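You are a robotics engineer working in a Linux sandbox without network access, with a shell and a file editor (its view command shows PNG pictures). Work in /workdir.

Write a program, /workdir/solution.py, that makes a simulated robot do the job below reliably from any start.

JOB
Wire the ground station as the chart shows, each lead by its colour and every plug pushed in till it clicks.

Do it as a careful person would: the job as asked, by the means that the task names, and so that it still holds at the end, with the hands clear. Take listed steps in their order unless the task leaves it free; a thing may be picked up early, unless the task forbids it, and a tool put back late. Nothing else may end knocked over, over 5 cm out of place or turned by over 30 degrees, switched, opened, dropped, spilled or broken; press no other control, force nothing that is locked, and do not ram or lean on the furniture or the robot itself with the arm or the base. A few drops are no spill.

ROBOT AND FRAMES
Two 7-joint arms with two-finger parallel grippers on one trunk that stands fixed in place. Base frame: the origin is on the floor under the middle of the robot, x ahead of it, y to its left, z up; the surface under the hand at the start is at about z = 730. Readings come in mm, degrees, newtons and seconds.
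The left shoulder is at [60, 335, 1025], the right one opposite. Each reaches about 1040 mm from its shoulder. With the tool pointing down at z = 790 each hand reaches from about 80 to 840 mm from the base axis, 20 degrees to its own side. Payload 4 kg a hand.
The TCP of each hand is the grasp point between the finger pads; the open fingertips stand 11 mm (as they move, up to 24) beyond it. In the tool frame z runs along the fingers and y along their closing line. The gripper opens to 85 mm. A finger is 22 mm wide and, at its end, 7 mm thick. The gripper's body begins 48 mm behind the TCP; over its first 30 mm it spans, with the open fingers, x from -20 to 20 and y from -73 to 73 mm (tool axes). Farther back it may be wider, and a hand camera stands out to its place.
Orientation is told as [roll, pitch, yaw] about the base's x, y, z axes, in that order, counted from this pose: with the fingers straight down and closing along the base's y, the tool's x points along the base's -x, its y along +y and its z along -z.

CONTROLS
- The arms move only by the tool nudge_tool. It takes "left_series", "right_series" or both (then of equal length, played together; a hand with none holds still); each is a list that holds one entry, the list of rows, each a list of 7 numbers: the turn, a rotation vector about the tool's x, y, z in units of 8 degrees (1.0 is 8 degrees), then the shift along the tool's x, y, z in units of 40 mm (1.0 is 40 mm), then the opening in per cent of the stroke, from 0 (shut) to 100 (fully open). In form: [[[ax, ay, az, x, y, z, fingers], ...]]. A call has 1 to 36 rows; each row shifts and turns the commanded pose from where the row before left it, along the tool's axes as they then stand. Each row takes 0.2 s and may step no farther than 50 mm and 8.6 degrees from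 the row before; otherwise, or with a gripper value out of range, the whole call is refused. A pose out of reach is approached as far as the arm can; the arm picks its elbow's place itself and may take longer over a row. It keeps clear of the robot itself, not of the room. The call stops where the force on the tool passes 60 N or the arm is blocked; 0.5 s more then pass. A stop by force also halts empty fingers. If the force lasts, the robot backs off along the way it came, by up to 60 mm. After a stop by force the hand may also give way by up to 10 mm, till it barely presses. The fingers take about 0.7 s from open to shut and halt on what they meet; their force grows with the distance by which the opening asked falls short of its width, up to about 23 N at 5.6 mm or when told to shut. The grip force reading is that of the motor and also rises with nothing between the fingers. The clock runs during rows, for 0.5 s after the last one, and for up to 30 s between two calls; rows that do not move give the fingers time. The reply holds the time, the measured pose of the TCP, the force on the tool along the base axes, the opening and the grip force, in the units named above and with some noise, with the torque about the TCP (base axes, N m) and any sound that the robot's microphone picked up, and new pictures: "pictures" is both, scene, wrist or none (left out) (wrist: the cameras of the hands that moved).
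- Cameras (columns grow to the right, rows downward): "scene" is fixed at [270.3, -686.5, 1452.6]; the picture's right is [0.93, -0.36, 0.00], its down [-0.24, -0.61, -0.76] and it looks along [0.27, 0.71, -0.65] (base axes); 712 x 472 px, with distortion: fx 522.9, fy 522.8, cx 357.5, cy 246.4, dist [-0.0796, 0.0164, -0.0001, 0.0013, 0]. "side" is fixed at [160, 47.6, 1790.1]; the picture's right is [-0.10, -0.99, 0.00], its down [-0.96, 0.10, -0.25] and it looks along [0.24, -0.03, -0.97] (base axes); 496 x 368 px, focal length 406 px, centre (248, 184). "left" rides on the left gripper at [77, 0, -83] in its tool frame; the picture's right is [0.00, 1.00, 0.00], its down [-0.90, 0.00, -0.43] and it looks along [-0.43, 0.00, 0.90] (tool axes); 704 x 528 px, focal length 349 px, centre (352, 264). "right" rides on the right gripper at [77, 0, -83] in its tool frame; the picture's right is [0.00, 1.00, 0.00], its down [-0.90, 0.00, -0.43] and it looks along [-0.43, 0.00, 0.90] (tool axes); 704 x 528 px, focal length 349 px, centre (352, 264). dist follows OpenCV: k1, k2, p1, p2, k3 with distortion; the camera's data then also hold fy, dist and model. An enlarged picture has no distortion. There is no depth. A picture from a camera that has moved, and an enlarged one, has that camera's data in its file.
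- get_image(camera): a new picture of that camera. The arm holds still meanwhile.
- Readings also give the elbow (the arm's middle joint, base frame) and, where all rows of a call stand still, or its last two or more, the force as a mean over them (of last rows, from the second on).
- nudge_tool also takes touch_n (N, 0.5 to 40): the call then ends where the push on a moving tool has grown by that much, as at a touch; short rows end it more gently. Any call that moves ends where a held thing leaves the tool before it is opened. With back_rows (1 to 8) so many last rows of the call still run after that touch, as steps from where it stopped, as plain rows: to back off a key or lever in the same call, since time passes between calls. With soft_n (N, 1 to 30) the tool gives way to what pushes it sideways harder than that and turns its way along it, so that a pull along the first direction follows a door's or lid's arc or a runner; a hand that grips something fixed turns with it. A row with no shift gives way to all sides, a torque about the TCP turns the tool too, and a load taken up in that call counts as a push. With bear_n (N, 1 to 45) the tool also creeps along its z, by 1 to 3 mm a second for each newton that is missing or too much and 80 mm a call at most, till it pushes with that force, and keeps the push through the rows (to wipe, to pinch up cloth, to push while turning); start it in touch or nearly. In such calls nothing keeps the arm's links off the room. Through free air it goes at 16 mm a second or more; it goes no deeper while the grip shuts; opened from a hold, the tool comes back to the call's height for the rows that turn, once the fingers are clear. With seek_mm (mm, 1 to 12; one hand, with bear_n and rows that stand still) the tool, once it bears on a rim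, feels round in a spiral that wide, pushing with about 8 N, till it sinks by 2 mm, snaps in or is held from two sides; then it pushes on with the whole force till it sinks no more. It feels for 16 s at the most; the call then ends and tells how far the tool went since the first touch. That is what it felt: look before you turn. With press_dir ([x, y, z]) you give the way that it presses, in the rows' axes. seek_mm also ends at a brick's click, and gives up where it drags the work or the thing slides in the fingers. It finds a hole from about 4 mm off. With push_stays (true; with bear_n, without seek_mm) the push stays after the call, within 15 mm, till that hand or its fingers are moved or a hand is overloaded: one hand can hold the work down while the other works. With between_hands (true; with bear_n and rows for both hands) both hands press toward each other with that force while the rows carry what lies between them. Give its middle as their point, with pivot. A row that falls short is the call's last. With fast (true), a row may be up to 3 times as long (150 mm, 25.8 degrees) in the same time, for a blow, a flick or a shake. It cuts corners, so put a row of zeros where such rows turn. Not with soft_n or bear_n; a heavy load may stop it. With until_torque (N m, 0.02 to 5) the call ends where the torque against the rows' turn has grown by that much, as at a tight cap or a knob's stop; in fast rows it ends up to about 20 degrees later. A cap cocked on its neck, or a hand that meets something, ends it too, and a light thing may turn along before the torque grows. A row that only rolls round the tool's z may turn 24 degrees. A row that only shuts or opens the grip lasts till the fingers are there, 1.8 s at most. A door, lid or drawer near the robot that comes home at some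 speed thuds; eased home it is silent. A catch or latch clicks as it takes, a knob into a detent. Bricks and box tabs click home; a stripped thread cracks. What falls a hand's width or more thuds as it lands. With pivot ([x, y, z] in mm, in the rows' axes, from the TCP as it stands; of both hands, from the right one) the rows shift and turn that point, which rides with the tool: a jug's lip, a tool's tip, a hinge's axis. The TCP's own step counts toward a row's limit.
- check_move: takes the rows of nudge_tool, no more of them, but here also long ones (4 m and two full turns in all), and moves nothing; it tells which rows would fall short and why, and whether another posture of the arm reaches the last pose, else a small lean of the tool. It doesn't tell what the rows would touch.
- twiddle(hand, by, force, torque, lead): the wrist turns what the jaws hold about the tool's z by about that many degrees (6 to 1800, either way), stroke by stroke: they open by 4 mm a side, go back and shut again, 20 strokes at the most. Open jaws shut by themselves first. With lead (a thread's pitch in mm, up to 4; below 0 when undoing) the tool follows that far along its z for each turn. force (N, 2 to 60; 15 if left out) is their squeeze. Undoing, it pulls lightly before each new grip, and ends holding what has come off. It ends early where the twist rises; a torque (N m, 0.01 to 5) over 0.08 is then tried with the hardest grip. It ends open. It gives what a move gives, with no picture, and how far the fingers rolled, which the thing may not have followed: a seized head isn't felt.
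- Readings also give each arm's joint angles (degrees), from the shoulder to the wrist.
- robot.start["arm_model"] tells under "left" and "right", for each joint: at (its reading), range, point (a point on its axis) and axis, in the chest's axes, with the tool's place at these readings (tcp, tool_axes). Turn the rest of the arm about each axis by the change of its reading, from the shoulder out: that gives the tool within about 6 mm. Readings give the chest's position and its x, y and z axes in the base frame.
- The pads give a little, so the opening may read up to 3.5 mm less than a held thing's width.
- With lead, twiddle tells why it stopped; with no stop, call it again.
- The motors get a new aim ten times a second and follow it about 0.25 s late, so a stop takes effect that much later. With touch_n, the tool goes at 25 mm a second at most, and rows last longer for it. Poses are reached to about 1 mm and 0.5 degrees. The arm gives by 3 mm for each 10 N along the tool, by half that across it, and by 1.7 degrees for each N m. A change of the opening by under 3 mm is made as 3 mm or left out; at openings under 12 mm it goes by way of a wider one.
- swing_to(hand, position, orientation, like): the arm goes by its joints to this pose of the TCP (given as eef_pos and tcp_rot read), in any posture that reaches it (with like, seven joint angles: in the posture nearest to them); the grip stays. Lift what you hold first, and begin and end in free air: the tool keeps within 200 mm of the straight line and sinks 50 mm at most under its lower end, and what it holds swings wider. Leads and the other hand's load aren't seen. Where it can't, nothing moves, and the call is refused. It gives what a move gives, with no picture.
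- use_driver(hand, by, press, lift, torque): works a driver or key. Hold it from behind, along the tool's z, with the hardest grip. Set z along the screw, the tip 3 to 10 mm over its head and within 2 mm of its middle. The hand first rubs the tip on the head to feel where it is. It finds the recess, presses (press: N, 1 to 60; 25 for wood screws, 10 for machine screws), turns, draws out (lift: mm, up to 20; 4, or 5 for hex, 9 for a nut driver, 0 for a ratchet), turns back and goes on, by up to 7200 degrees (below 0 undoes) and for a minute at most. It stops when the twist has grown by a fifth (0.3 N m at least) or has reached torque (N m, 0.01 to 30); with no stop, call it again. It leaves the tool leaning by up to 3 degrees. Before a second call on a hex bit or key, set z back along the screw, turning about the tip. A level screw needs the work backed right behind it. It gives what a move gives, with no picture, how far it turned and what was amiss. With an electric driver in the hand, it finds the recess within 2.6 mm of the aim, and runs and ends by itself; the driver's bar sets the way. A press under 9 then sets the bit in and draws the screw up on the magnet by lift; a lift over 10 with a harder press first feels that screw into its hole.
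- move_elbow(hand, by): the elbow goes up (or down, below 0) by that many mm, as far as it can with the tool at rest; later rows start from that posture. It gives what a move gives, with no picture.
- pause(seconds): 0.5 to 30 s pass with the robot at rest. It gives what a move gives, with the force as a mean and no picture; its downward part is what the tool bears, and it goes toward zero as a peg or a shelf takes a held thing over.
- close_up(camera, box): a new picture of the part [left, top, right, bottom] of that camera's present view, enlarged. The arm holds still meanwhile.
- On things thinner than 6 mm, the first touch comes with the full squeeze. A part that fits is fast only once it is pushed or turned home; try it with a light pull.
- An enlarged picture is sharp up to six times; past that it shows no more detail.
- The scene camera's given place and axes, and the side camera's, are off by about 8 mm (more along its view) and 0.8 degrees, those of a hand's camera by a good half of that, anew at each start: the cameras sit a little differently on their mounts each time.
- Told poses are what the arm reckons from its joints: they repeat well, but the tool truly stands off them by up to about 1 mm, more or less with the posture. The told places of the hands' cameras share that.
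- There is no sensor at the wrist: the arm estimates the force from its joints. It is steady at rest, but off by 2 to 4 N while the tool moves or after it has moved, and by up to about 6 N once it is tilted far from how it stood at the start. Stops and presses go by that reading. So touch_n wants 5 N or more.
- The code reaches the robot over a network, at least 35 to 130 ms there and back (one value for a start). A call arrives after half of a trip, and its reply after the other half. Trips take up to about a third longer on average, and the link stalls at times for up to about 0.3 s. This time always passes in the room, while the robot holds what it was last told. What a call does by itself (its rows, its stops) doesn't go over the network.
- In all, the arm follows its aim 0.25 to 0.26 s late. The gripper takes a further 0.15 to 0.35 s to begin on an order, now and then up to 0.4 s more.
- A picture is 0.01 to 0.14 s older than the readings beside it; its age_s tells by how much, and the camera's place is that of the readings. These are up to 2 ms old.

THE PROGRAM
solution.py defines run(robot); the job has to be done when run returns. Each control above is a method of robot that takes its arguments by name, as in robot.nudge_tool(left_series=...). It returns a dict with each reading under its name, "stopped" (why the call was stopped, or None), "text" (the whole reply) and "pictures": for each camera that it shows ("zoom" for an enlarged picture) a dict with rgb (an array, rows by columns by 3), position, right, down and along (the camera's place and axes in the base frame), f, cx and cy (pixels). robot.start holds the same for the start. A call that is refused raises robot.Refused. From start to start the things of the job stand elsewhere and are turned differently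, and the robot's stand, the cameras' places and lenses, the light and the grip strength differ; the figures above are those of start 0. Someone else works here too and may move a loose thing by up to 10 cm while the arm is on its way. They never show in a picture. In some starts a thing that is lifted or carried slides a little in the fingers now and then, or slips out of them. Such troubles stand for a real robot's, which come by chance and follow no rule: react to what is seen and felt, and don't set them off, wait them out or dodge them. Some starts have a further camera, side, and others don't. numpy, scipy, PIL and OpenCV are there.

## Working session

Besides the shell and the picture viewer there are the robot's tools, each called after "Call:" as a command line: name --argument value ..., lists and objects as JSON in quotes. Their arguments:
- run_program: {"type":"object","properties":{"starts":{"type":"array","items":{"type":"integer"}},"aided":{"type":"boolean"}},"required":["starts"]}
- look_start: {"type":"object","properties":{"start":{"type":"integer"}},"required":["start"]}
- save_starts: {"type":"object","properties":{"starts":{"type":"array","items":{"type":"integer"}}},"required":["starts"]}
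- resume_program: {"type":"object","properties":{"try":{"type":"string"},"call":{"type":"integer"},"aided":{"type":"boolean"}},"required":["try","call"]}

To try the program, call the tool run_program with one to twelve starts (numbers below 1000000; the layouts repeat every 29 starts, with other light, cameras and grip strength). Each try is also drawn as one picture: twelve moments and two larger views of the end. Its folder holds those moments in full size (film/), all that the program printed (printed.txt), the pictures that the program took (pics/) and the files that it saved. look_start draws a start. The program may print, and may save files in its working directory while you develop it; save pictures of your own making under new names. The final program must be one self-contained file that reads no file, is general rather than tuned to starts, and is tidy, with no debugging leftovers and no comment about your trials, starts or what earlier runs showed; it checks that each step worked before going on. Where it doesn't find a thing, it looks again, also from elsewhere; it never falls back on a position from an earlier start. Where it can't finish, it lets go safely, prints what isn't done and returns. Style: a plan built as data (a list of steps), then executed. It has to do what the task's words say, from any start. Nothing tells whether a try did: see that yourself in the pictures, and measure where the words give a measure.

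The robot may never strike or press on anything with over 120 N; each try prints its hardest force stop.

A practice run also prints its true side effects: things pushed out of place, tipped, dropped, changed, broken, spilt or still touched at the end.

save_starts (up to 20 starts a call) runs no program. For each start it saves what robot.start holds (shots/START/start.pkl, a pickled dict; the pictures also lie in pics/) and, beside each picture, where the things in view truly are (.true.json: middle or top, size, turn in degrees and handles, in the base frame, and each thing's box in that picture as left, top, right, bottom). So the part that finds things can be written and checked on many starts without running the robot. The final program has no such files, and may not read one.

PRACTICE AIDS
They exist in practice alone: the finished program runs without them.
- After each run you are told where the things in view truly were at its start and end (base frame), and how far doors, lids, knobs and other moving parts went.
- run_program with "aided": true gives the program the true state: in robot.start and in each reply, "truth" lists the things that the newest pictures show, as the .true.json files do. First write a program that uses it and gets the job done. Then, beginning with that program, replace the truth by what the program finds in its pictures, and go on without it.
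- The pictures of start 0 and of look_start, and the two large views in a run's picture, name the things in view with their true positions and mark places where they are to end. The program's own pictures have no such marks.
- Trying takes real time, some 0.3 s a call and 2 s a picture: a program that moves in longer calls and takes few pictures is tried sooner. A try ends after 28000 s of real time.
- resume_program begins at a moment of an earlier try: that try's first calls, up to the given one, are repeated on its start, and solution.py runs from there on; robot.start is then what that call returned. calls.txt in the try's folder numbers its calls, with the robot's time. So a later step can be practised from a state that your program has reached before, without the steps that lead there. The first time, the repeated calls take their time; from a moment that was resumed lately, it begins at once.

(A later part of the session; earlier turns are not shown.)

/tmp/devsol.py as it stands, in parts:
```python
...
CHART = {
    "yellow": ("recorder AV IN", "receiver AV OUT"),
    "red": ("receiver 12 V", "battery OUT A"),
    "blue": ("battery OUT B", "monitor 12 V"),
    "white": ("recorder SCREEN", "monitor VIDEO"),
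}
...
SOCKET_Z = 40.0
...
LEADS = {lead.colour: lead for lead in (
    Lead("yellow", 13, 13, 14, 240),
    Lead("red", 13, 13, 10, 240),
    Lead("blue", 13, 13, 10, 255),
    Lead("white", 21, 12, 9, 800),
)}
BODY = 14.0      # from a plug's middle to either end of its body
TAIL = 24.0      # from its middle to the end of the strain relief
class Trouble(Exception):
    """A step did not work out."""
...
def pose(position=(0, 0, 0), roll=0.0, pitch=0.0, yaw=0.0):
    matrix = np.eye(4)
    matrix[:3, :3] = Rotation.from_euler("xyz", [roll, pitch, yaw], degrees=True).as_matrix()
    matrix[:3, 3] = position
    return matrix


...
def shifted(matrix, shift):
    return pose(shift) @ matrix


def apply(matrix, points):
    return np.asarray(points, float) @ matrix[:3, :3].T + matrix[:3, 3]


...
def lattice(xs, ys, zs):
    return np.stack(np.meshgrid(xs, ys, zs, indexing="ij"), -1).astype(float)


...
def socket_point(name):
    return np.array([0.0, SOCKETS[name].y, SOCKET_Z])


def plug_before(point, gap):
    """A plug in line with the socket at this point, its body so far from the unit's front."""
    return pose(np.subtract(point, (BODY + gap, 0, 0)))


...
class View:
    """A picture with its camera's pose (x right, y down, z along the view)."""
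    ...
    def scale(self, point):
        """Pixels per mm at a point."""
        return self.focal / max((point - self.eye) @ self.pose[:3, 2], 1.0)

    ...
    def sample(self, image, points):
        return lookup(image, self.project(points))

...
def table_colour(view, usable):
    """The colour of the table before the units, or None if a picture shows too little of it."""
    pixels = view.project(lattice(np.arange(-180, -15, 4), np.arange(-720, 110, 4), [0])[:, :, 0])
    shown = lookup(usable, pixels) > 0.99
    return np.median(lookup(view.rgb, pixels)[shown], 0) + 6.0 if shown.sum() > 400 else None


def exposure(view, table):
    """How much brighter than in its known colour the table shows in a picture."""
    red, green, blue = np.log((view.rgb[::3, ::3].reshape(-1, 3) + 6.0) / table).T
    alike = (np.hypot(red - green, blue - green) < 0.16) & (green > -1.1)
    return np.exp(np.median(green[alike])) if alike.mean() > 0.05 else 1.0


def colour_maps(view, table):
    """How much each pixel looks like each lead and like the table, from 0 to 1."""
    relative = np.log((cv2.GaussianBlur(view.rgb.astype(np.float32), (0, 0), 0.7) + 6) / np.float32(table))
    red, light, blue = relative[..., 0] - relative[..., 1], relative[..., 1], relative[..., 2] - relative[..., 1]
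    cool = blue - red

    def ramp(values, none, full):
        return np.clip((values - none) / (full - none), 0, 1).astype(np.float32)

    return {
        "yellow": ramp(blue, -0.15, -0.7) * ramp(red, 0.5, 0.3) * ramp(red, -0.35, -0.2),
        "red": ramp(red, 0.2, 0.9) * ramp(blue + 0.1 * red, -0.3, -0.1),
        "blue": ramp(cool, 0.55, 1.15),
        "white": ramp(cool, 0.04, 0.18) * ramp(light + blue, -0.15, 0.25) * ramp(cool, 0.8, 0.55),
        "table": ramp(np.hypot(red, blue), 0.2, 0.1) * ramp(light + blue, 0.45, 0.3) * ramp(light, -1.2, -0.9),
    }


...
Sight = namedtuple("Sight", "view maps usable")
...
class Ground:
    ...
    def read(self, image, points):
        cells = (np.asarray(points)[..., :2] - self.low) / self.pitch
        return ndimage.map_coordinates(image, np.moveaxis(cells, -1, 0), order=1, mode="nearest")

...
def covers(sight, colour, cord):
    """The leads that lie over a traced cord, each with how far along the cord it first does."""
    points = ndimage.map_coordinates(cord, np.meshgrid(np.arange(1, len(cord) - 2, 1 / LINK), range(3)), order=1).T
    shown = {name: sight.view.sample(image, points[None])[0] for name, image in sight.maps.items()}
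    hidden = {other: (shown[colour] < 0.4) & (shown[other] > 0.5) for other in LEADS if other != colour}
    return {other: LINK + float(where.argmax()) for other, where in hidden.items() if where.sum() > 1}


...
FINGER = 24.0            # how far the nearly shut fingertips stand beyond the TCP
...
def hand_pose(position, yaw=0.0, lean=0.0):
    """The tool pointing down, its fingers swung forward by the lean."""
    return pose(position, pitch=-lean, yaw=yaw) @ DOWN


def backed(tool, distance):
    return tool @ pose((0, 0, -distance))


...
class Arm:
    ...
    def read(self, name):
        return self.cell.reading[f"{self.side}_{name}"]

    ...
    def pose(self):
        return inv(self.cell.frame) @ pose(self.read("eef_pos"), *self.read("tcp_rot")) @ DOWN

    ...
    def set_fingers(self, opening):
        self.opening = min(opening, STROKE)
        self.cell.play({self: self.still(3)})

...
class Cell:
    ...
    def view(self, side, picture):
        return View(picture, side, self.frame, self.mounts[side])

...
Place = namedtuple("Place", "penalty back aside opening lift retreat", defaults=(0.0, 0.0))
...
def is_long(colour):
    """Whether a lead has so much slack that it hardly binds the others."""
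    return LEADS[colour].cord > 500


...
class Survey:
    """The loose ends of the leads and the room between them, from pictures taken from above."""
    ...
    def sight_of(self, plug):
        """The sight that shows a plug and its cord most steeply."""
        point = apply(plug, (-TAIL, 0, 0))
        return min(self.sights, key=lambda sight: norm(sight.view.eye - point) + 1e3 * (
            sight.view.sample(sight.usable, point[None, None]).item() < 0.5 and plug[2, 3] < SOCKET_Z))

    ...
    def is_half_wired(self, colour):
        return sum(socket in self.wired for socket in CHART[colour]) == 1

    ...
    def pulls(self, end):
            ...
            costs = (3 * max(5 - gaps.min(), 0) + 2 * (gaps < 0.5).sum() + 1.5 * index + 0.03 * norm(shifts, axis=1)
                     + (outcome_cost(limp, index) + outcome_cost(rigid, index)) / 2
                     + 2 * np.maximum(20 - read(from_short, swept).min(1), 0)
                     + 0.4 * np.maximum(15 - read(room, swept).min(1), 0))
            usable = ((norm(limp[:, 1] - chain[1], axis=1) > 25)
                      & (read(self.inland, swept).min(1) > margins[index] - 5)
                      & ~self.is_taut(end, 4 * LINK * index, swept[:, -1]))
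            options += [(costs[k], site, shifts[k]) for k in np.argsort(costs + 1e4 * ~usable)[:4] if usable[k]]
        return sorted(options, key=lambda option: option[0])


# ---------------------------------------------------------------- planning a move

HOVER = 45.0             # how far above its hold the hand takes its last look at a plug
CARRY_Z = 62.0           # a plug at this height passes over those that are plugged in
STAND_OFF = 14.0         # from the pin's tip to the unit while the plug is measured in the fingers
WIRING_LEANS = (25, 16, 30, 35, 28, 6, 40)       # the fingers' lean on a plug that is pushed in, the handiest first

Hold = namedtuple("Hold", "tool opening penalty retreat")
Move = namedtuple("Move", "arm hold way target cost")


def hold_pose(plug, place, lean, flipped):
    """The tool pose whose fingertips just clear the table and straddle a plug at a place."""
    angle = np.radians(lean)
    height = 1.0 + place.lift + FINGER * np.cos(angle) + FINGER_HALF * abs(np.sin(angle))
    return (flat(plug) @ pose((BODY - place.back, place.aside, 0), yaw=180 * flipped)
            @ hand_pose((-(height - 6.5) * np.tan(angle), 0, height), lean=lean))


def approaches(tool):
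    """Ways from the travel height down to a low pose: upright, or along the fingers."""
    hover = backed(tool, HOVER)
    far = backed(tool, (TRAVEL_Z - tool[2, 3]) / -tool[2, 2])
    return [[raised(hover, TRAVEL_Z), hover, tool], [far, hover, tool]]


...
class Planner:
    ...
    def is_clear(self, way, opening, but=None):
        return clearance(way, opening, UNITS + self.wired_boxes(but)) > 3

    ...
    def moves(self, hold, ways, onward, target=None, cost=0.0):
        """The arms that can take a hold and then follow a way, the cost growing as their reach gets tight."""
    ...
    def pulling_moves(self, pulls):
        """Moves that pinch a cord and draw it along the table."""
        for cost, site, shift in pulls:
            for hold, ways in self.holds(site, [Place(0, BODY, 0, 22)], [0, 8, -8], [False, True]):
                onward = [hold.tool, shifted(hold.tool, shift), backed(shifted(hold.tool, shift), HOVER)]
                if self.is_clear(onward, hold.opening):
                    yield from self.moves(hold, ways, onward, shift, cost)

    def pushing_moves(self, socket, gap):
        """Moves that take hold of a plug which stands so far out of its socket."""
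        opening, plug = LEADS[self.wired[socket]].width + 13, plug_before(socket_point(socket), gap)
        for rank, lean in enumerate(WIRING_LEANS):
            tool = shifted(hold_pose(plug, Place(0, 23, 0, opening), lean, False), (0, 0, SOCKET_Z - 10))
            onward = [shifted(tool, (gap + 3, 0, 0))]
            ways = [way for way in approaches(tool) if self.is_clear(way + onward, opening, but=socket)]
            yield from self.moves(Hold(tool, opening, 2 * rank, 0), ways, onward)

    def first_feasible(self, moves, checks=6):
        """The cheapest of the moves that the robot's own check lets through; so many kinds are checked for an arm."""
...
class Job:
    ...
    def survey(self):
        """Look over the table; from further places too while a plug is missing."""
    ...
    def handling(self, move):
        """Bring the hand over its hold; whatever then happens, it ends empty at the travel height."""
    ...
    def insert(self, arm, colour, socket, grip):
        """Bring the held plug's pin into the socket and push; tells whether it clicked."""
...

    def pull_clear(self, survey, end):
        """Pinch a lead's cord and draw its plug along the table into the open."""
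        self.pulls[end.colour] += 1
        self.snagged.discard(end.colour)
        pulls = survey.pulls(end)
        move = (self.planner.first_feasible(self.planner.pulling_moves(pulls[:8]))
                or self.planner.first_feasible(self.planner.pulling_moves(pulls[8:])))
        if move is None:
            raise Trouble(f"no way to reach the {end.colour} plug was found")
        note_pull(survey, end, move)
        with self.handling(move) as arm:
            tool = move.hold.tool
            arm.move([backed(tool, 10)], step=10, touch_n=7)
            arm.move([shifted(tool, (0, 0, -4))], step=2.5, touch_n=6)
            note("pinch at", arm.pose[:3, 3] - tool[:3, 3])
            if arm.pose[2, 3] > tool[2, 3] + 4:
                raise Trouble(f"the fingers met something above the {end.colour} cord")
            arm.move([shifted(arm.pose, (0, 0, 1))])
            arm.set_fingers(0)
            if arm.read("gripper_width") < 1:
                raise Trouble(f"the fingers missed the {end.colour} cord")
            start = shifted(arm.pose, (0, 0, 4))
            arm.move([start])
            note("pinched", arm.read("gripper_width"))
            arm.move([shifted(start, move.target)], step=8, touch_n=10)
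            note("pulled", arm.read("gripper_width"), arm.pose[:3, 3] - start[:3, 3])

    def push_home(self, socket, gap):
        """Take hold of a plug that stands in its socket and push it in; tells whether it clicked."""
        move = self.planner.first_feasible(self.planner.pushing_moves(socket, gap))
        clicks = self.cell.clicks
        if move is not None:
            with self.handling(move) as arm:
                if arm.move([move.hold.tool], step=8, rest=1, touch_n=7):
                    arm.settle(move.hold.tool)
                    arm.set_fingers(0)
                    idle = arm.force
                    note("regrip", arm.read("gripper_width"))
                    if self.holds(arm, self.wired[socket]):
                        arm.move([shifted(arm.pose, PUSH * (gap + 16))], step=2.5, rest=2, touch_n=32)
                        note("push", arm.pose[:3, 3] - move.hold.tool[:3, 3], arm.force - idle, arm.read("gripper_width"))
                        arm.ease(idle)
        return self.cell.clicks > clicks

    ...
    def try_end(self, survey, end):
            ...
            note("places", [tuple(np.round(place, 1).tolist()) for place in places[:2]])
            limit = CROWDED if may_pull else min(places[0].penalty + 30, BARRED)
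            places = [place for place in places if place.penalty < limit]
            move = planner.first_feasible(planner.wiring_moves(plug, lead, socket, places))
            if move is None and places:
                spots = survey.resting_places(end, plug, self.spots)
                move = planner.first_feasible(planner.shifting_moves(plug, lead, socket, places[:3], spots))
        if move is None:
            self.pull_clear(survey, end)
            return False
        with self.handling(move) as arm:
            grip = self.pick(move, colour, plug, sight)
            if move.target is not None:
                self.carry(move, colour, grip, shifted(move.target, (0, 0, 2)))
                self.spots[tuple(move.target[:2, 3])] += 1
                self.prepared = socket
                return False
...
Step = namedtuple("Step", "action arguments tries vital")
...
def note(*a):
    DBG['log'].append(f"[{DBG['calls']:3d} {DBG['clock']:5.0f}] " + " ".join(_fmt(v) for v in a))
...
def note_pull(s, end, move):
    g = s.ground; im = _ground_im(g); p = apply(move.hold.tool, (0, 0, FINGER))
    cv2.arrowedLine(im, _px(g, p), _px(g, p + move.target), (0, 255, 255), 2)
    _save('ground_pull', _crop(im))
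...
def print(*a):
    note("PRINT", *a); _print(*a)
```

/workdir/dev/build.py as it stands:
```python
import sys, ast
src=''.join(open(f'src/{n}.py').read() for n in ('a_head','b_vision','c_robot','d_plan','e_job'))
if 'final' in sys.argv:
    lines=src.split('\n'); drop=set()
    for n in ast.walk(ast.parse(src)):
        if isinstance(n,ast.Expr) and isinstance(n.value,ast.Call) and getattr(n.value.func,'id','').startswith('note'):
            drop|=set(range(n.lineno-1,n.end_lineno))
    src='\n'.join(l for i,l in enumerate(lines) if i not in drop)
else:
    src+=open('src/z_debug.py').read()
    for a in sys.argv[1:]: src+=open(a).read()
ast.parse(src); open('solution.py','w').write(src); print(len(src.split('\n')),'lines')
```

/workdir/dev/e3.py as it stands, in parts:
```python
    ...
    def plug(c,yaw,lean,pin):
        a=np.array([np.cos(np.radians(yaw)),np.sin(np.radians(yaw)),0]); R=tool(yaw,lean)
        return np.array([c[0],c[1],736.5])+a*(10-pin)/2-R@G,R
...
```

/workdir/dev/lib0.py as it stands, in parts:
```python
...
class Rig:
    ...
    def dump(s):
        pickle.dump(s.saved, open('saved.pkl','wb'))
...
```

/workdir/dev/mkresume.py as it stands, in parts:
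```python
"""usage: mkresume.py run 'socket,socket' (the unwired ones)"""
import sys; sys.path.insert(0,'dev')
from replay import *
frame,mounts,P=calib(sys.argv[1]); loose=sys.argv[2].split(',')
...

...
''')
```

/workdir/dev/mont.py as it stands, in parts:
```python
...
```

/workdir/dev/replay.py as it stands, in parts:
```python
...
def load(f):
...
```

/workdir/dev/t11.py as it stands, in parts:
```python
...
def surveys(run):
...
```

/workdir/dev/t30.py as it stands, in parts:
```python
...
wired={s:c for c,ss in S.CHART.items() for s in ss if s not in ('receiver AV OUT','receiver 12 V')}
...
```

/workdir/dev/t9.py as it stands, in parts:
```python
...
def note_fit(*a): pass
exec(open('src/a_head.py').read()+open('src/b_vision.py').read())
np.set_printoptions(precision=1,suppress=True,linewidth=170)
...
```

View /tmp/m1.png

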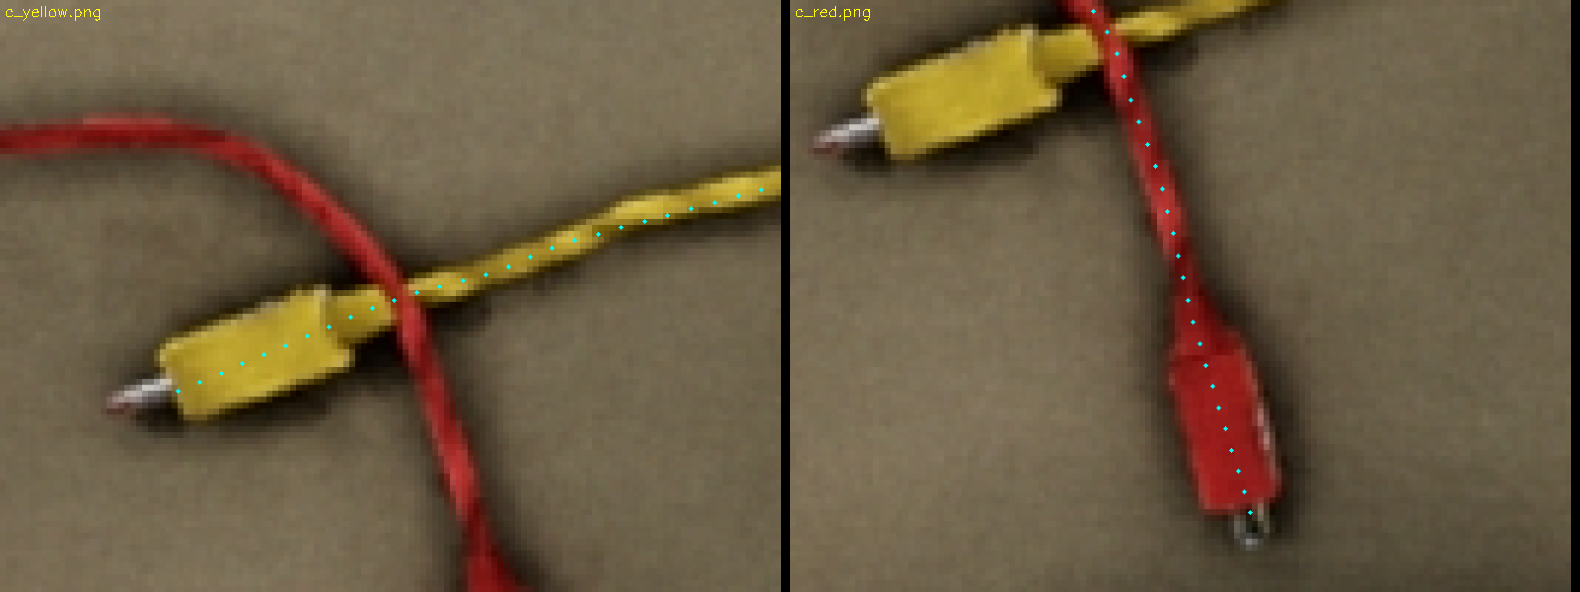

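```bash
cd /workdir; ls runs/*/surveys.pkl | wc -l; ls -d runs/*/ | sed 's/_start.*//' | sort | uniq -c | tr '\n' ' '; nproc; cat > dev/t31.py <<'EOF'
"""Collect crossings from the recorded surveys."""
import sys; sys.path.insert(0,'dev')
from replay import *
import pickle
from multiprocessing import Pool
def views(rec):
    out=[]
    for d in rec['views']:
        v=S.View.__new__(S.View); v.rgb=cv2.imdecode(d['rgb'],1); v.side=d['side']; v.focal=d['focal']; v.centre=d['centre']; v.pose=d['pose']; v.eye=v.pose[:3,3]
        u=cv2.imdecode(d['usable'],0).astype(np.float32)
        t=S.table_colour(v,u)
        if t is None: t=np.array([150.,135,110])
        out.append(S.Sight(v,S.colour_maps(v,t*S.exposure(v,t)),u))
    return out
def one(f):
    res=[]
    cv2.setNumThreads(1)
    for rec in pickle.load(open(f,'rb')):
        try: s=S.Survey(views(rec),rec['wired'],[])
        except Exception as e: continue
        for e in s.ends:
            if e.plug is None: continue
            sight=s.sight_of(e.plug); cord=e.cord
            points = S.ndimage.map_coordinates(cord, np.meshgrid(np.arange(1, len(cord) - 2, 1 / S.LINK), range(3)), order=1).T
            tang=np.gradient(points,axis=0); tang/=np.linalg.norm(tang,axis=1,keepdims=True); nrm=tang[:,[1,0,2]]*[-1,1,0]
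            offs=np.arange(-12,12.1,1.0)
            grid=points[None]+offs[:,None,None]*nrm[None]
            strips={c:sight.view.sample(sight.maps[c],grid) for c in S.LEADS}
            rgb=sight.view.sample(sight.view.rgb,grid)
            res.append(dict(run=f.split('/')[1],calls=rec['calls'],colour=e.colour,socket=e.socket,covers=e.covers,strips=strips,rgb=rgb,wired=rec['wired'],scale=sight.view.scale(e.plug[:3,3]),pts=points))
    return res
if __name__=='__main__':
    fs=[f for f in sorted(glob.glob('runs/*/surveys.pkl')) if int(f.split('/')[1][:3])>=int(sys.argv[1])]
    with Pool(os.cpu_count()) as p: R=sum(p.map(one,fs,1),[])
    pickle.dump(R,open('/tmp/cross.pkl','wb')); print(len(fs),len(R))
EOF
time timeout 570 python3 dev/t31.py 26
```

```text
113
      1 runs/003       6 runs/004       1 runs/005       1 runs/006       1 runs/007       2 runs/008       6 runs/009       2 runs/010       2 runs/011      12 runs/012      12 runs/013      12 runs/014       1 runs/015       1 runs/016       6 runs/017       4 runs/018       1 runs/019      12 runs/020      10 runs/021      12 runs/022       3 runs/023      12 runs/024      12 runs/025       1 runs/026       4 runs/027       4 runs/029      12 runs/030       1 runs/031       1 runs/032       1 runs/033      12 runs/034       1 runs/036      12 runs/037       1 runs/038 2
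30 1200
real	6m28.139s
user	12m19.129s
sys	0m11.694s
```

```bash
cd /workdir; cat > dev/t32.py <<'EOF'
import pickle, numpy as np, cv2
from scipy import ndimage
R=pickle.load(open('/tmp/cross.pkl','rb'))
ev=[]; seen=set()
for r in R:
    st=r['strips']; own=st[r['colour']][12]
    ownw=st[r['colour']][11:14].max(0)
    for o in st:
        if o==r['colour']: continue
        m=st[o]
        # other lead on both sides
        a=ndimage.maximum_filter1d(m[4:9].max(0),17); b=ndimage.maximum_filter1d(m[16:21].max(0),17)
        near=ndimage.maximum_filter1d(m[8:17].max(0),5)
        lab,n=ndimage.label(near>0.5)
        for sl in ndimage.find_objects(lab):
            sl=sl[0]; k=sl.start+ownw[sl].argmin()
            both=min(a[sl].max(),b[sl].max())
            old=((own[sl]<0.4)&(m[12][sl]>0.5)).sum()
            key=(r['run'],r['colour'],o,tuple(np.round(r['pts'][k,:2]/6)))
            if key in seen: continue
            seen.add(key)
            ev.append(dict(r=r,o=o,k=k,low=ownw[k],both=both,old=old,top=m[12][sl].max(),n=(ownw[sl]<0.4).sum(),len=sl.stop-sl.start))
print(len(ev))
import collections
C=collections.defaultdict(list)
for e in ev:
    if e['both']>0.5: C[e['r']['colour'],e['o']].append(e)
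for k,v in C.items():
    print(k,len(v),'hist low',np.histogram([e['low'] for e in v],np.linspace(0,1.001,11))[0],'old det',np.histogram([e['low'] for e in v if e['old']>1],np.linspace(0,1.001,11))[0])
def tile(e):
    rgb=e['r']['rgb']; k=e['k']; p=np.pad(rgb,((0,0),(20,20),(0,0)))[:,k:k+41]
    im=cv2.resize(p,None,fx=4,fy=4,interpolation=cv2.INTER_CUBIC)[...,::-1].copy()
    cv2.putText(im,f"{e['r']['colour'][0]}/{e['o'][0]} k{k} {e['low']:.2f} {e['top']:.1f} n{e['n']} b{e['both']:.1f}",(1,10),0,0.33,(0,255,255),1)
    return np.pad(im,((1,1),(1,1),(0,0)))
def sheet(L,f):
    L=[tile(e) for e in L[:108]]
    while len(L)%9: L.append(np.zeros_like(L[0]))
    cv2.imwrite(f,np.vstack([np.hstack(L[i:i+9]) for i in range(0,len(L),9)]))
L=sorted([e for e in ev if e['old']<=1 and e['low']<0.85],key=lambda e:e['low']); print(len(L)); sheet(L,'/tmp/s1.png')
L=sorted([e for e in ev if e['old']>1],key=lambda e:-e['low']); print(len(L)); sheet(L,'/tmp/s2.png')
EOF
python3 dev/t32.py
```

```text
992
('blue', 'white') 144 hist low [66  0  0  0  0  0  1  0  4 73] old det [66  0  0  0  0  0  0  0  0  0]
('white', 'blue') 36 hist low [12  0  0  0  0  0  0  0  2 22] old det [12  0  0  0  0  0  0  0  0  0]
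('yellow', 'red') 46 hist low [35  0  0  0  0  0  0  0  4  7] old det [28  0  0  0  0  0  0  0  0  0]
('red', 'yellow') 47 hist low [22  0  1  1  4  1  2  0  2 14] old det [20  0  0  0  0  0  0  0  0  0]
('yellow', 'white') 41 hist low [40  0  0  0  0  0  0  0  0  1] old det [40  0  0  0  0  0  0  0  0  0]
('white', 'yellow') 13 hist low [ 0  0  0  0  0  0  0  0  0 13] old det [0 0 0 0 0 0 0 0 0 0]
('red', 'white') 60 hist low [46  0  0  0  0  0  0  1  1 12] old det [46  0  0  0  0  0  0  0  0  0]
('white', 'red') 12 hist low [3 0 0 0 0 0 2 0 0 7] old det [3 0 0 0 0 0 0 0 0 0]
('red', 'blue') 7 hist low [7 0 0 0 0 0 0 0 0 0] old det [7 0 0 0 0 0 0 0 0 0]
('blue', 'red') 11 hist low [5 0 0 0 0 0 0 0 0 6] old det [5 0 0 0 0 0 0 0 0 0]
81
229
```

View /tmp/s1.png

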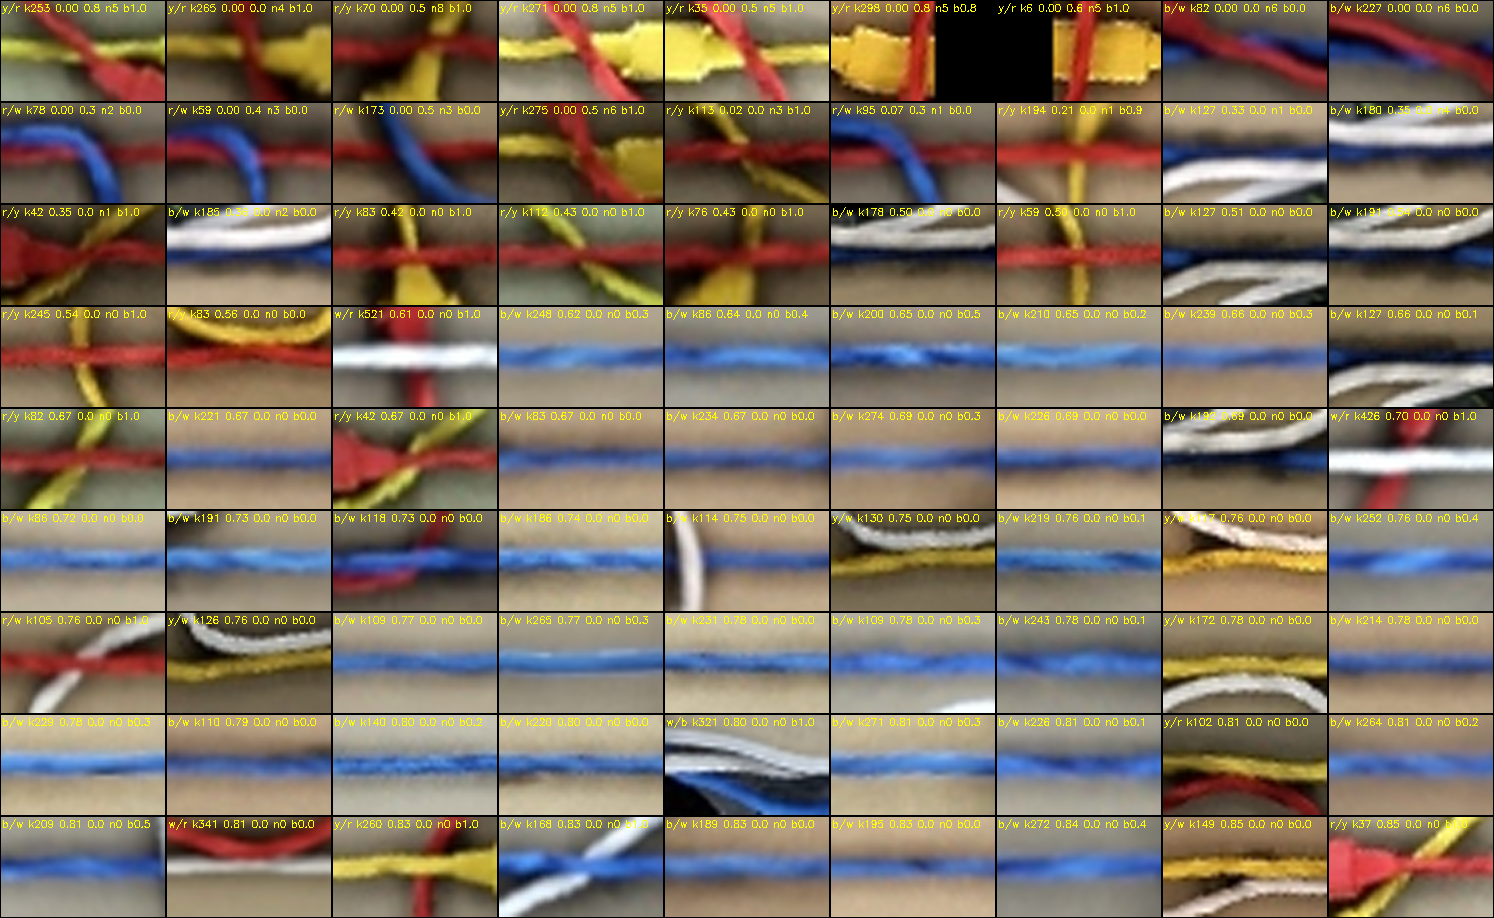

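```bash
cd /workdir; cat > dev/t33.py <<'EOF'
import pickle, numpy as np, cv2
from scipy import ndimage
exec(open('dev/t32.py').read().split("print(len(ev))")[0])
out={}
for e in ev:
    r=e['r']
    if {r['colour'],e['o']}!={'red','yellow'} or e['both']<0.5: continue
    rgb=r['rgb'].astype(np.float32)+6
    tab=np.median(rgb[[0,1,2,-1,-2,-3]].reshape(-1,3),0)
    red=np.log(rgb[...,0]/rgb[...,1])-np.log(tab[0]/tab[1])
    red=ndimage.gaussian_filter(red,0.7)[12,max(e['k']-6,0):e['k']+7]
    out.setdefault(r['colour'],[]).append((round(float(np.sort(red)[-2] if r['colour']=='yellow' else np.sort(red)[1]),2),int(e['old']>1)))
for k,v in out.items(): print(k,sorted(v))
EOF
python3 dev/t33.py; python3 dev/mkresume.py runs/037_start7043 'receiver 12 V'; cat >> dev/x_probe.py <<'EOF'
def build_plan(): return [Step(Job.wire_next_plug, (), 2, False)]
_pulls = Survey.pulls
def _p(self, end):
    r = _pulls(self, end); note('pulls', len(r), len(end.cord), [(round(c), s[:2,3].round(), sh[:2].round()) for c, s, sh in r[:6]]); return r
Survey.pulls = _p
EOF
python3 dev/build.py dev/x_probe.py
```

```text
yellow [(0.03, 0), (0.05, 0), (0.07, 0), (0.08, 0), (0.08, 0), (0.1, 0), (0.11, 0), (0.11, 0), (0.11, 0), (0.11, 0), (0.56, 0), (0.69, 0), (0.77, 1), (0.8, 1), (0.8, 1), (0.82, 0), (0.9, 1), (0.91, 1), (0.92, 1), (0.94, 1), (0.95, 1), (0.95, 1), (0.96, 1), (0.96, 1), (0.98, 0), (0.98, 0), (0.98, 1), (0.99, 0), (0.99, 1), (0.99, 1), (1.0, 1), (1.0, 1), (1.01, 1), (1.02, 0), (1.02, 1), (1.02, 1), (1.03, 1), (1.05, 1), (1.05, 1), (1.07, 0), (1.07, 1), (1.08, 1), (1.11, 1), (1.13, 1), (1.18, 1), (1.19, 1)]
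red [(-0.01, 1), (-0.0, 1), (0.01, 1), (0.02, 1), (0.02, 1), (0.02, 1), (0.02, 1), (0.03, 1), (0.03, 1), (0.04, 1), (0.05, 1), (0.05, 1), (0.05, 1), (0.06, 1), (0.06, 1), (0.06, 1), (0.07, 1), (0.07, 1), (0.09, 1), (0.1, 1), (0.42, 0), (0.77, 0), (0.8, 0), (0.8, 0), (0.8, 0), (0.82, 0), (0.87, 0), (0.87, 0), (0.9, 0), (0.91, 0), (0.93, 0), (0.93, 0), (0.94, 0), (0.94, 0), (0.95, 0), (0.97, 0), (0.97, 0), (1.0, 0), (1.0, 0), (1.0, 0), (1.01, 0), (1.01, 0), (1.03, 0), (1.08, 0), (1.08, 0), (1.11, 0), (1.14, 0)]
1726 lines
```

Call:
resume_program --try "037_start7043" --call 221

```text
start 7043: the program ran to its end; ended at 405 s after 20 calls; force stops 0; side effects: none; picture: runs/039_start7043/film.png
truly, at the start (base frame, mm): yellow lead middle [435.0, 123.0, 733.0]; yellow plug middle [511.0, 170.0, 736.0], turned -91.0 degrees; yellow plug middle [517.0, 75.0, 736.0], turned -92.0 degrees; red lead middle [454.0, 128.0, 736.0]; red plug middle [554.0, 125.0, 736.0], turned -118.0 degrees; red plug middle [480.0, 45.0, 737.0], turned -125.0 degrees; blue lead middle [433.0, -21.0, 733.0]; blue plug middle [528.0, -19.0, 736.0], turned -123.0 degrees; blue plug middle [471.0, -108.0, 736.0], turned -123.0 degrees; white lead middle [382.0, 77.0, 730.0]; white plug middle [469.0, 407.0, 736.0], turned -82.0 degrees; white plug middle [553.0, -217.0, 736.0], turned -82.0 degrees
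truly, at the end (base frame, mm): yellow lead middle [535.0, 235.0, 760.0]; yellow plug middle [613.0, 290.0, 770.0], turned -90.0 degrees; yellow plug middle [613.0, 180.0, 769.0], turned -90.0 degrees; red lead middle [553.0, 95.0, 777.0]; red plug middle [599.0, 208.0, 747.0], turned -53.0 degrees; red plug middle [610.0, 6.0, 770.0], turned -92.0 degrees; blue lead middle [536.0, -123.0, 761.0]; blue plug middle [611.0, -55.0, 770.0], turned -90.0 degrees; blue plug middle [611.0, -190.0, 770.0], turned -90.0 degrees; white lead middle [456.0, 52.0, 740.0]; white plug middle [610.0, 350.0, 771.0], turned -90.0 degrees; white plug middle [610.0, -260.0, 770.0], turned -90.0 degrees
wire_next_plug: no way to reach the red plug was found
wire_next_plug: no way to reach the red plug was found
Not done, no plug is home at: receiver 12 V
```

```bash
cd /workdir; cut -c1-420 runs/039_start7043/log.txt; python3 dev/mont.py /tmp/m1.png 2 790 runs/039_start7043/d00[12]*.jpg runs/037_start7043/pics/261_left.png runs/037_start7043/film/$(ls runs/037_start7043/film | tail -1); ls runs/037_start7043/film
```

```text
[  3     0] STEP wire_next_plug
[  3     0]   joints left [-17.7, 64.6, -96.1, 78.1, 66.6, 100.6, 116.4]
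[  3     0]   joints right [-81.9, 43.8, -92.4, 84.2, 44.1, 95.9, 174.2]
[  9   379] ends [('r', 'r 12 V', -8, {})] -> receiver 12 V
[ 11   382] inspect red [ -24.9 -141.5    6.4] [ 2.3  0.2 55.2] score 1.00 share 0.47 
[ 11   382] places [(13.2, 12.0, 2.5, 25.0, 0.0, 0.0), (14.7, 12.0, 0.0, 21.0, 0.0, 0.0)]
[ 11   382] pulls 16 52 [(15, array([ -40., -207.]), array([-84., -71.])), (16, array([ -40., -207.]), array([-103.,  -38.])), (16, array([ -40., -207.]), array([-55., -95.])), (17, array([ -48., -221.]), array([-84., -71.])), (17, array([ -33., -192.]), array([-84., -71.])), (17, array([ -48., -221.]), array([-103.,  -38.]))]
[ 11   382] PRINT wire_next_plug: no way to reach the red plug was found
[ 11   382] STEP wire_next_plug
[ 11   382]   joints left [-4.4, 65.3, -73.8, 36.5, 57.2, 109.4, 147.3]
[ 11   382]   joints right [-81.5, 44.5, -92.8, 83.6, 44.6, 96.5, 174.1]
[ 17   393] ends [('r', 'r 12 V', -8, {})] -> receiver 12 V
[ 19   398] inspect red [ -25.  -141.9    6.5] [ 2.6  0.5 55.4] score 1.00 share 0.45 
[ 19   398] places [(11.0, 12.0, 2.5, 25.0, 0.0, 0.0), (12.5, 12.0, 0.0, 21.0, 0.0, 0.0)]
[ 19   398] pulls 16 52 [(15, array([ -40., -206.]), array([-84., -71.])), (16, array([ -40., -206.]), array([-55., -95.])), (16, array([ -40., -206.]), array([-103.,  -38.])), (17, array([ -48., -220.]), array([-84., -71.])), (17, array([ -40., -206.]), array([-115.,  -96.])), (18, array([ -48., -220.]), array([-55., -95.]))]
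[ 19   398] PRINT wire_next_plug: no way to reach the red plug was found
[ 19   398] STEP park
[ 20   405] PRINT Not done, no plug is home at: receiver 12 V
[ 20   405] cpu 10.75
00_0s.png
01_29s.png
02_61s.png
03_93s.png
04_120s.png
05_154s.png
06_195s.png
07_244s.png
08_308s.png
09_381s.png
10_483s.png
11_578s.png
```

View /tmp/m1.png

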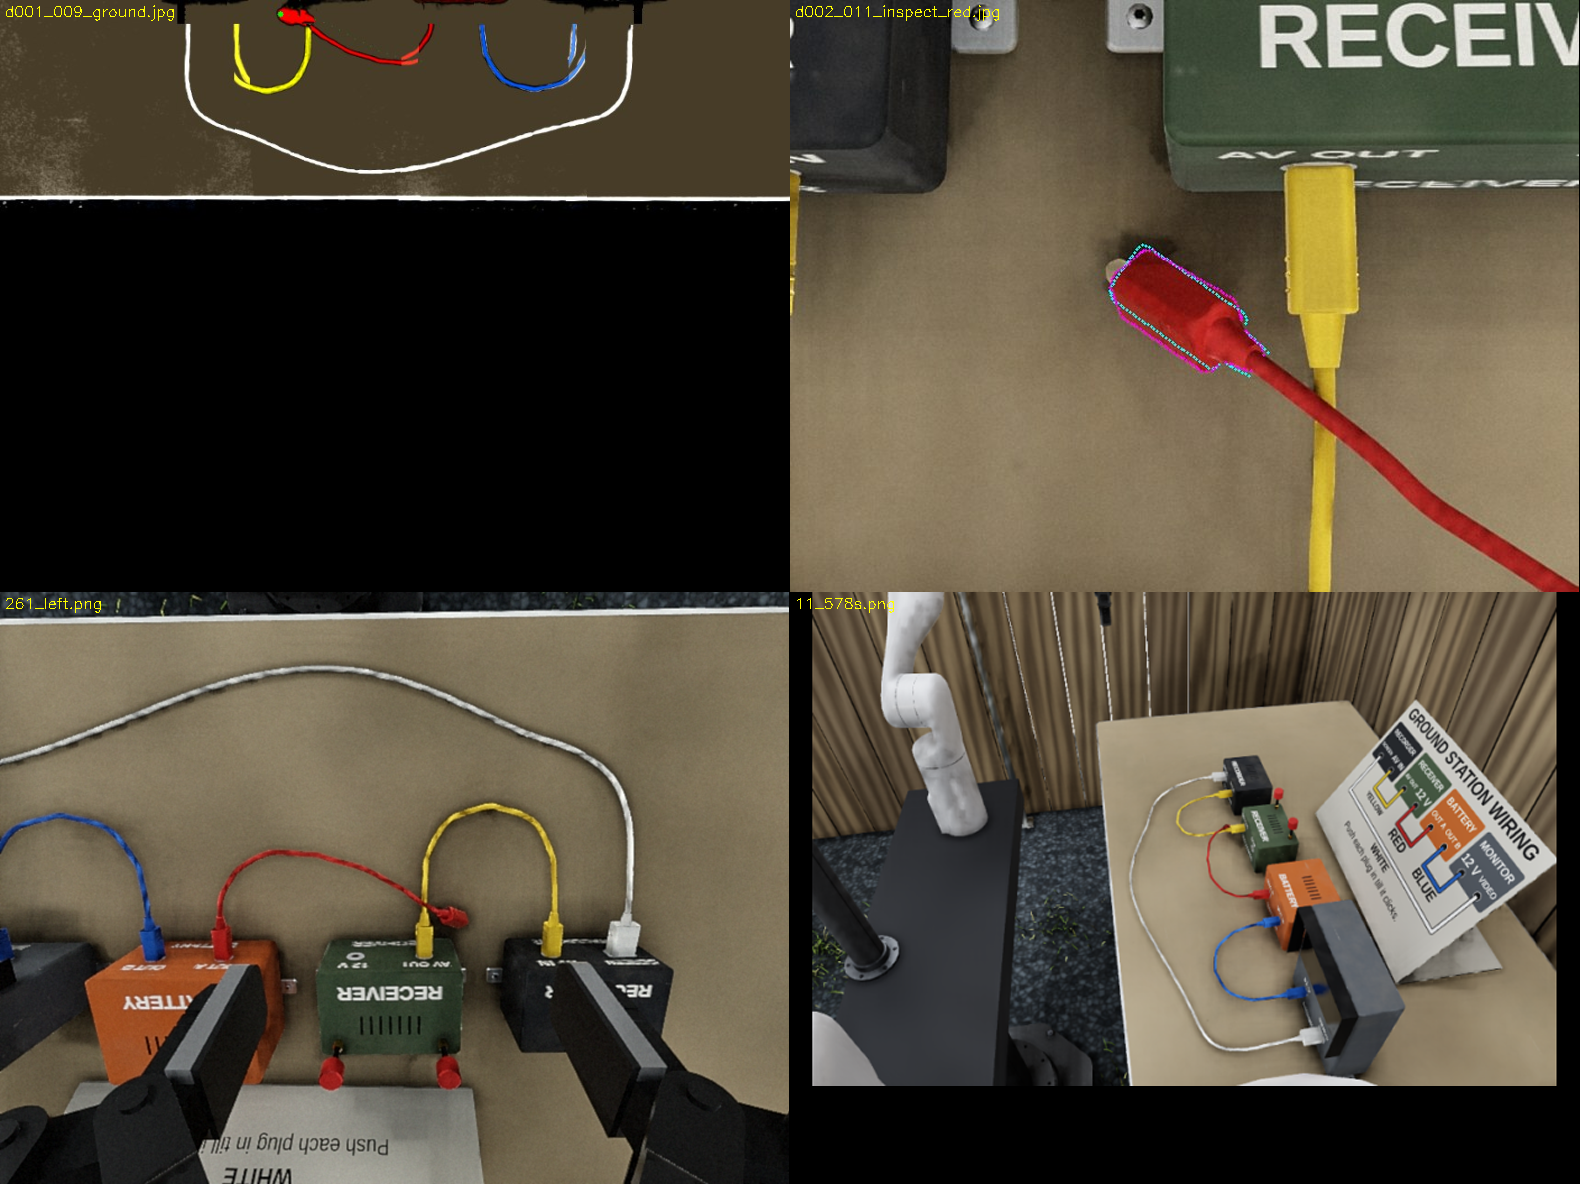

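```bash
cd /workdir; cp -r src src_v6_before; python3 - <<'EOF'
import re
def sub(f,a,b):
    s=open(f).read(); assert s.count(a)==1,(f,a,s.count(a)); open(f,'w').write(s.replace(a,b))
sub('src/b_vision.py','''    """How much each pixel looks like each lead and like the table, from 0 to 1."""''',
'''    """How much each pixel looks like each lead, like the table and red or orange, from 0 to 1."""''')
sub('src/b_vision.py','''ramp(light, -1.2, -0.9),
    }''','''ramp(light, -1.2, -0.9),
        "reddish": ramp(red, 0.2, 0.7),
    }''')
sub('src/b_vision.py','''    hidden = {other: (shown[colour] < 0.4)''','''    shown["red"] = shown["reddish"]          # a red cord blurs to orange where it crosses a yellow one
    hidden = {other: (shown[colour] < 0.4)''')
sub('src/d_plan.py','''        return sorted(options, key=lambda option: option[0])

''','''        return sorted(options, key=lambda option: option[0])

    def clearings(self, end, socket):
        """Places to which the fingers may run along a cord from the plug in a socket, as (cost, point), best first."""
        tail = (socket_point(socket) - (BODY + TAIL, 0, 0)) * (1, 1, 0)
        room, options = self.room(end.colour), []
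        for length, yaw in itertools.product((140, 115, 90), range(135, 226, 15)):
            swept = apply(pose(tail, yaw=yaw), lattice(np.linspace(25, length, 12), [0], [0]).reshape(-1, 3))
            if self.ground.read(self.inland, swept).min() > 30:
                drawn = length + norm(swept[-1] - end.cord[0])
                options.append((2 * max(28 - self.ground.read(room, swept).min(), 0) - 0.2 * drawn, swept[-1]))
        return sorted(options, key=lambda option: option[0])

''')
sub('src/d_plan.py','''    def pushing_moves(self, socket, gap):
        """Moves that take hold of a plug which stands so far out of its socket."""
        opening, plug = LEADS[self.wired[socket]].width + 13, plug_before(socket_point(socket), gap)
        for rank, lean in enumerate(WIRING_LEANS):
            tool = shifted(hold_pose(plug, Place(0, 23, 0, opening), lean, False), (0, 0, SOCKET_Z - 10))
            onward = [shifted(tool, (gap + 3, 0, 0))]
            ways = [way for way in approaches(tool) if self.is_clear(way + onward, opening, but=socket)]
            yield from self.moves(Hold(tool, opening, 2 * rank, 0), ways, onward)
''','''    def straddles(self, socket, gap):
        """The holds on the rear of a plug that stands so far out of its socket, with the ways down to them."""
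        opening, plug = LEADS[self.wired[socket]].width + 13, plug_before(socket_point(socket), gap)
        for rank, lean in enumerate(WIRING_LEANS):
            tool = shifted(hold_pose(plug, Place(0, 23, 0, opening), lean, False), (0, 0, SOCKET_Z - 10))
            ways = [way for way in approaches(tool) if self.is_clear(way, opening, but=socket)]
            yield Hold(tool, opening, 2 * rank, 0), ways

    def pushing_moves(self, socket, gap):
        """Moves that push a plug home which stands so far out of its socket."""
        for hold, ways in self.straddles(socket, gap):
            onward = [shifted(hold.tool, (gap + 3, 0, 0))]
            if self.is_clear([hold.tool] + onward, hold.opening, but=socket):
                yield from self.moves(hold, ways, onward)

    def combing_moves(self, socket, clearings):
        """Moves that straddle a wired plug, slide down its cord and draw that out over the table."""
        for (hold, ways), (cost, point) in itertools.product(self.straddles(socket, 0), clearings):
            far = hand_pose(point + (0, 0, FINGER + 2))
            onward = [shifted(hold.tool, (-25, 0, -20)), far, backed(far, HOVER)]
            if self.is_clear([hold.tool] + onward, hold.opening, but=socket):
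                yield from self.moves(hold, ways, onward, point, cost)
''')
s=open('src/e_job.py').read()
a=s.index('    def pull_clear('); b=s.index('    def push_home(')
s=s[:a]+'''    def draw_clear(self, survey, end):
        """Draw a plug along the table into the open by its cord."""
        self.pulls[end.colour] += 1
        self.snagged.discard(end.colour)
        if not (self.pinch_and_pull(survey, end) or self.comb(survey, end)):
            raise Trouble(f"the {end.colour} plug could not be drawn into the open")

    def pinch_and_pull(self, survey, end):
        """Pinch a cord that lies on the table and pull it; tells whether the fingers got hold of it."""
        pulls = survey.pulls(end)
        move = (self.planner.first_feasible(self.planner.pulling_moves(pulls[:8]))
                or self.planner.first_feasible(self.planner.pulling_moves(pulls[8:])))
        if move is None:
            return False
        note_pull(survey, end, move)
        with self.handling(move) as arm:
            tool = move.hold.tool
            arm.move([backed(tool, 10)], step=10, touch_n=7)
            arm.move([shifted(tool, (0, 0, -4))], step=2.5, touch_n=6)
            note("pinch at", arm.pose[:3, 3] - tool[:3, 3])
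            if arm.pose[2, 3] > tool[2, 3] + 4:
                return False
            arm.move([shifted(arm.pose, (0, 0, 1))])
            arm.set_fingers(0)
            if arm.read("gripper_width") < 1:
                return False
            start = shifted(arm.pose, (0, 0, 4))
            arm.move([start])
            note("pinched", arm.read("gripper_width"))
            arm.move([shifted(start, move.target)], step=8, touch_n=10)
            note("pulled", arm.read("gripper_width"), arm.pose[:3, 3] - start[:3, 3])
        return True

    def comb(self, survey, end):
        """Run the open fingers along a short cord from its wired plug on, which draws the loose end after them.

        This also reaches a cord that hangs over another lead. Tells whether it could be done.
        """
        if is_long(end.colour) or not survey.is_half_wired(end.colour):
            return False
        socket = next(socket for socket in CHART[end.colour] if socket in self.wired)
        move = self.planner.first_feasible(self.planner.combing_moves(socket, survey.clearings(end, socket)[:4]))
        if move is None:
            return False
        with self.handling(move) as arm:
            if not arm.move([move.hold.tool], step=8, touch_n=7):
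                return False
            arm.move(move.way[3:-1], step=8, touch_n=10)
            note("combed", arm.pose[:3, 3] - move.way[-2][:3, 3], arm.force)
        return True

'''+s[b:]
s=s.replace('self.pull_clear(survey, end)','self.draw_clear(survey, end)')
open('src/e_job.py','w').write(s)
EOF
python3 dev/build.py; cp solution.py /tmp/devsol.py; python3 dev/t30.py 2>&1 | grep receiver; python3 dev/mkresume.py runs/037_start7043 'receiver 12 V'; python3 dev/build.py dev/x_probe.py
```

```text
1757 lines
yellow receiver AV OUT {'red': 40.0} 208.0 [-100.  -261.2    6.5]
red receiver 12 V {} 1 [ -40.  -217.5    6.5]
1772 lines
```

Call:
resume_program --try "037_start7043" --call 221

```text
start 7043: the program ran to its end; ended at 742 s after 227 calls; force stops 1, the hardest at 67 N; side effects: none; picture: runs/040_start7043/film.png
truly, at the start (base frame, mm): yellow lead middle [435.0, 123.0, 733.0]; yellow plug middle [511.0, 170.0, 736.0], turned -91.0 degrees; yellow plug middle [517.0, 75.0, 736.0], turned -92.0 degrees; red lead middle [454.0, 128.0, 736.0]; red plug middle [554.0, 125.0, 736.0], turned -118.0 degrees; red plug middle [480.0, 45.0, 737.0], turned -125.0 degrees; blue lead middle [433.0, -21.0, 733.0]; blue plug middle [528.0, -19.0, 736.0], turned -123.0 degrees; blue plug middle [471.0, -108.0, 736.0], turned -123.0 degrees; white lead middle [382.0, 77.0, 730.0]; white plug middle [469.0, 407.0, 736.0], turned -82.0 degrees; white plug middle [553.0, -217.0, 736.0], turned -82.0 degrees
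truly, at the end (base frame, mm): yellow lead middle [553.0, 203.0, 773.0]; yellow plug middle [613.0, 290.0, 770.0], turned -89.0 degrees; yellow plug middle [613.0, 180.0, 770.0], turned -90.0 degrees; red lead middle [560.0, 91.0, 770.0]; red plug middle [611.0, 6.0, 770.0], turned -93.0 degrees; red plug middle [611.0, 120.0, 770.0], turned -90.0 degrees; blue lead middle [536.0, -123.0, 761.0]; blue plug middle [611.0, -55.0, 770.0], turned -90.0 degrees; blue plug middle [611.0, -190.0, 770.0], turned -90.0 degrees; white lead middle [456.0, 52.0, 740.0]; white plug middle [610.0, 350.0, 771.0], turned -90.0 degrees; white plug middle [610.0, -260.0, 770.0], turned -90.0 degrees
check_socket: the red plug is not in battery OUT A
All leads are wired.
```

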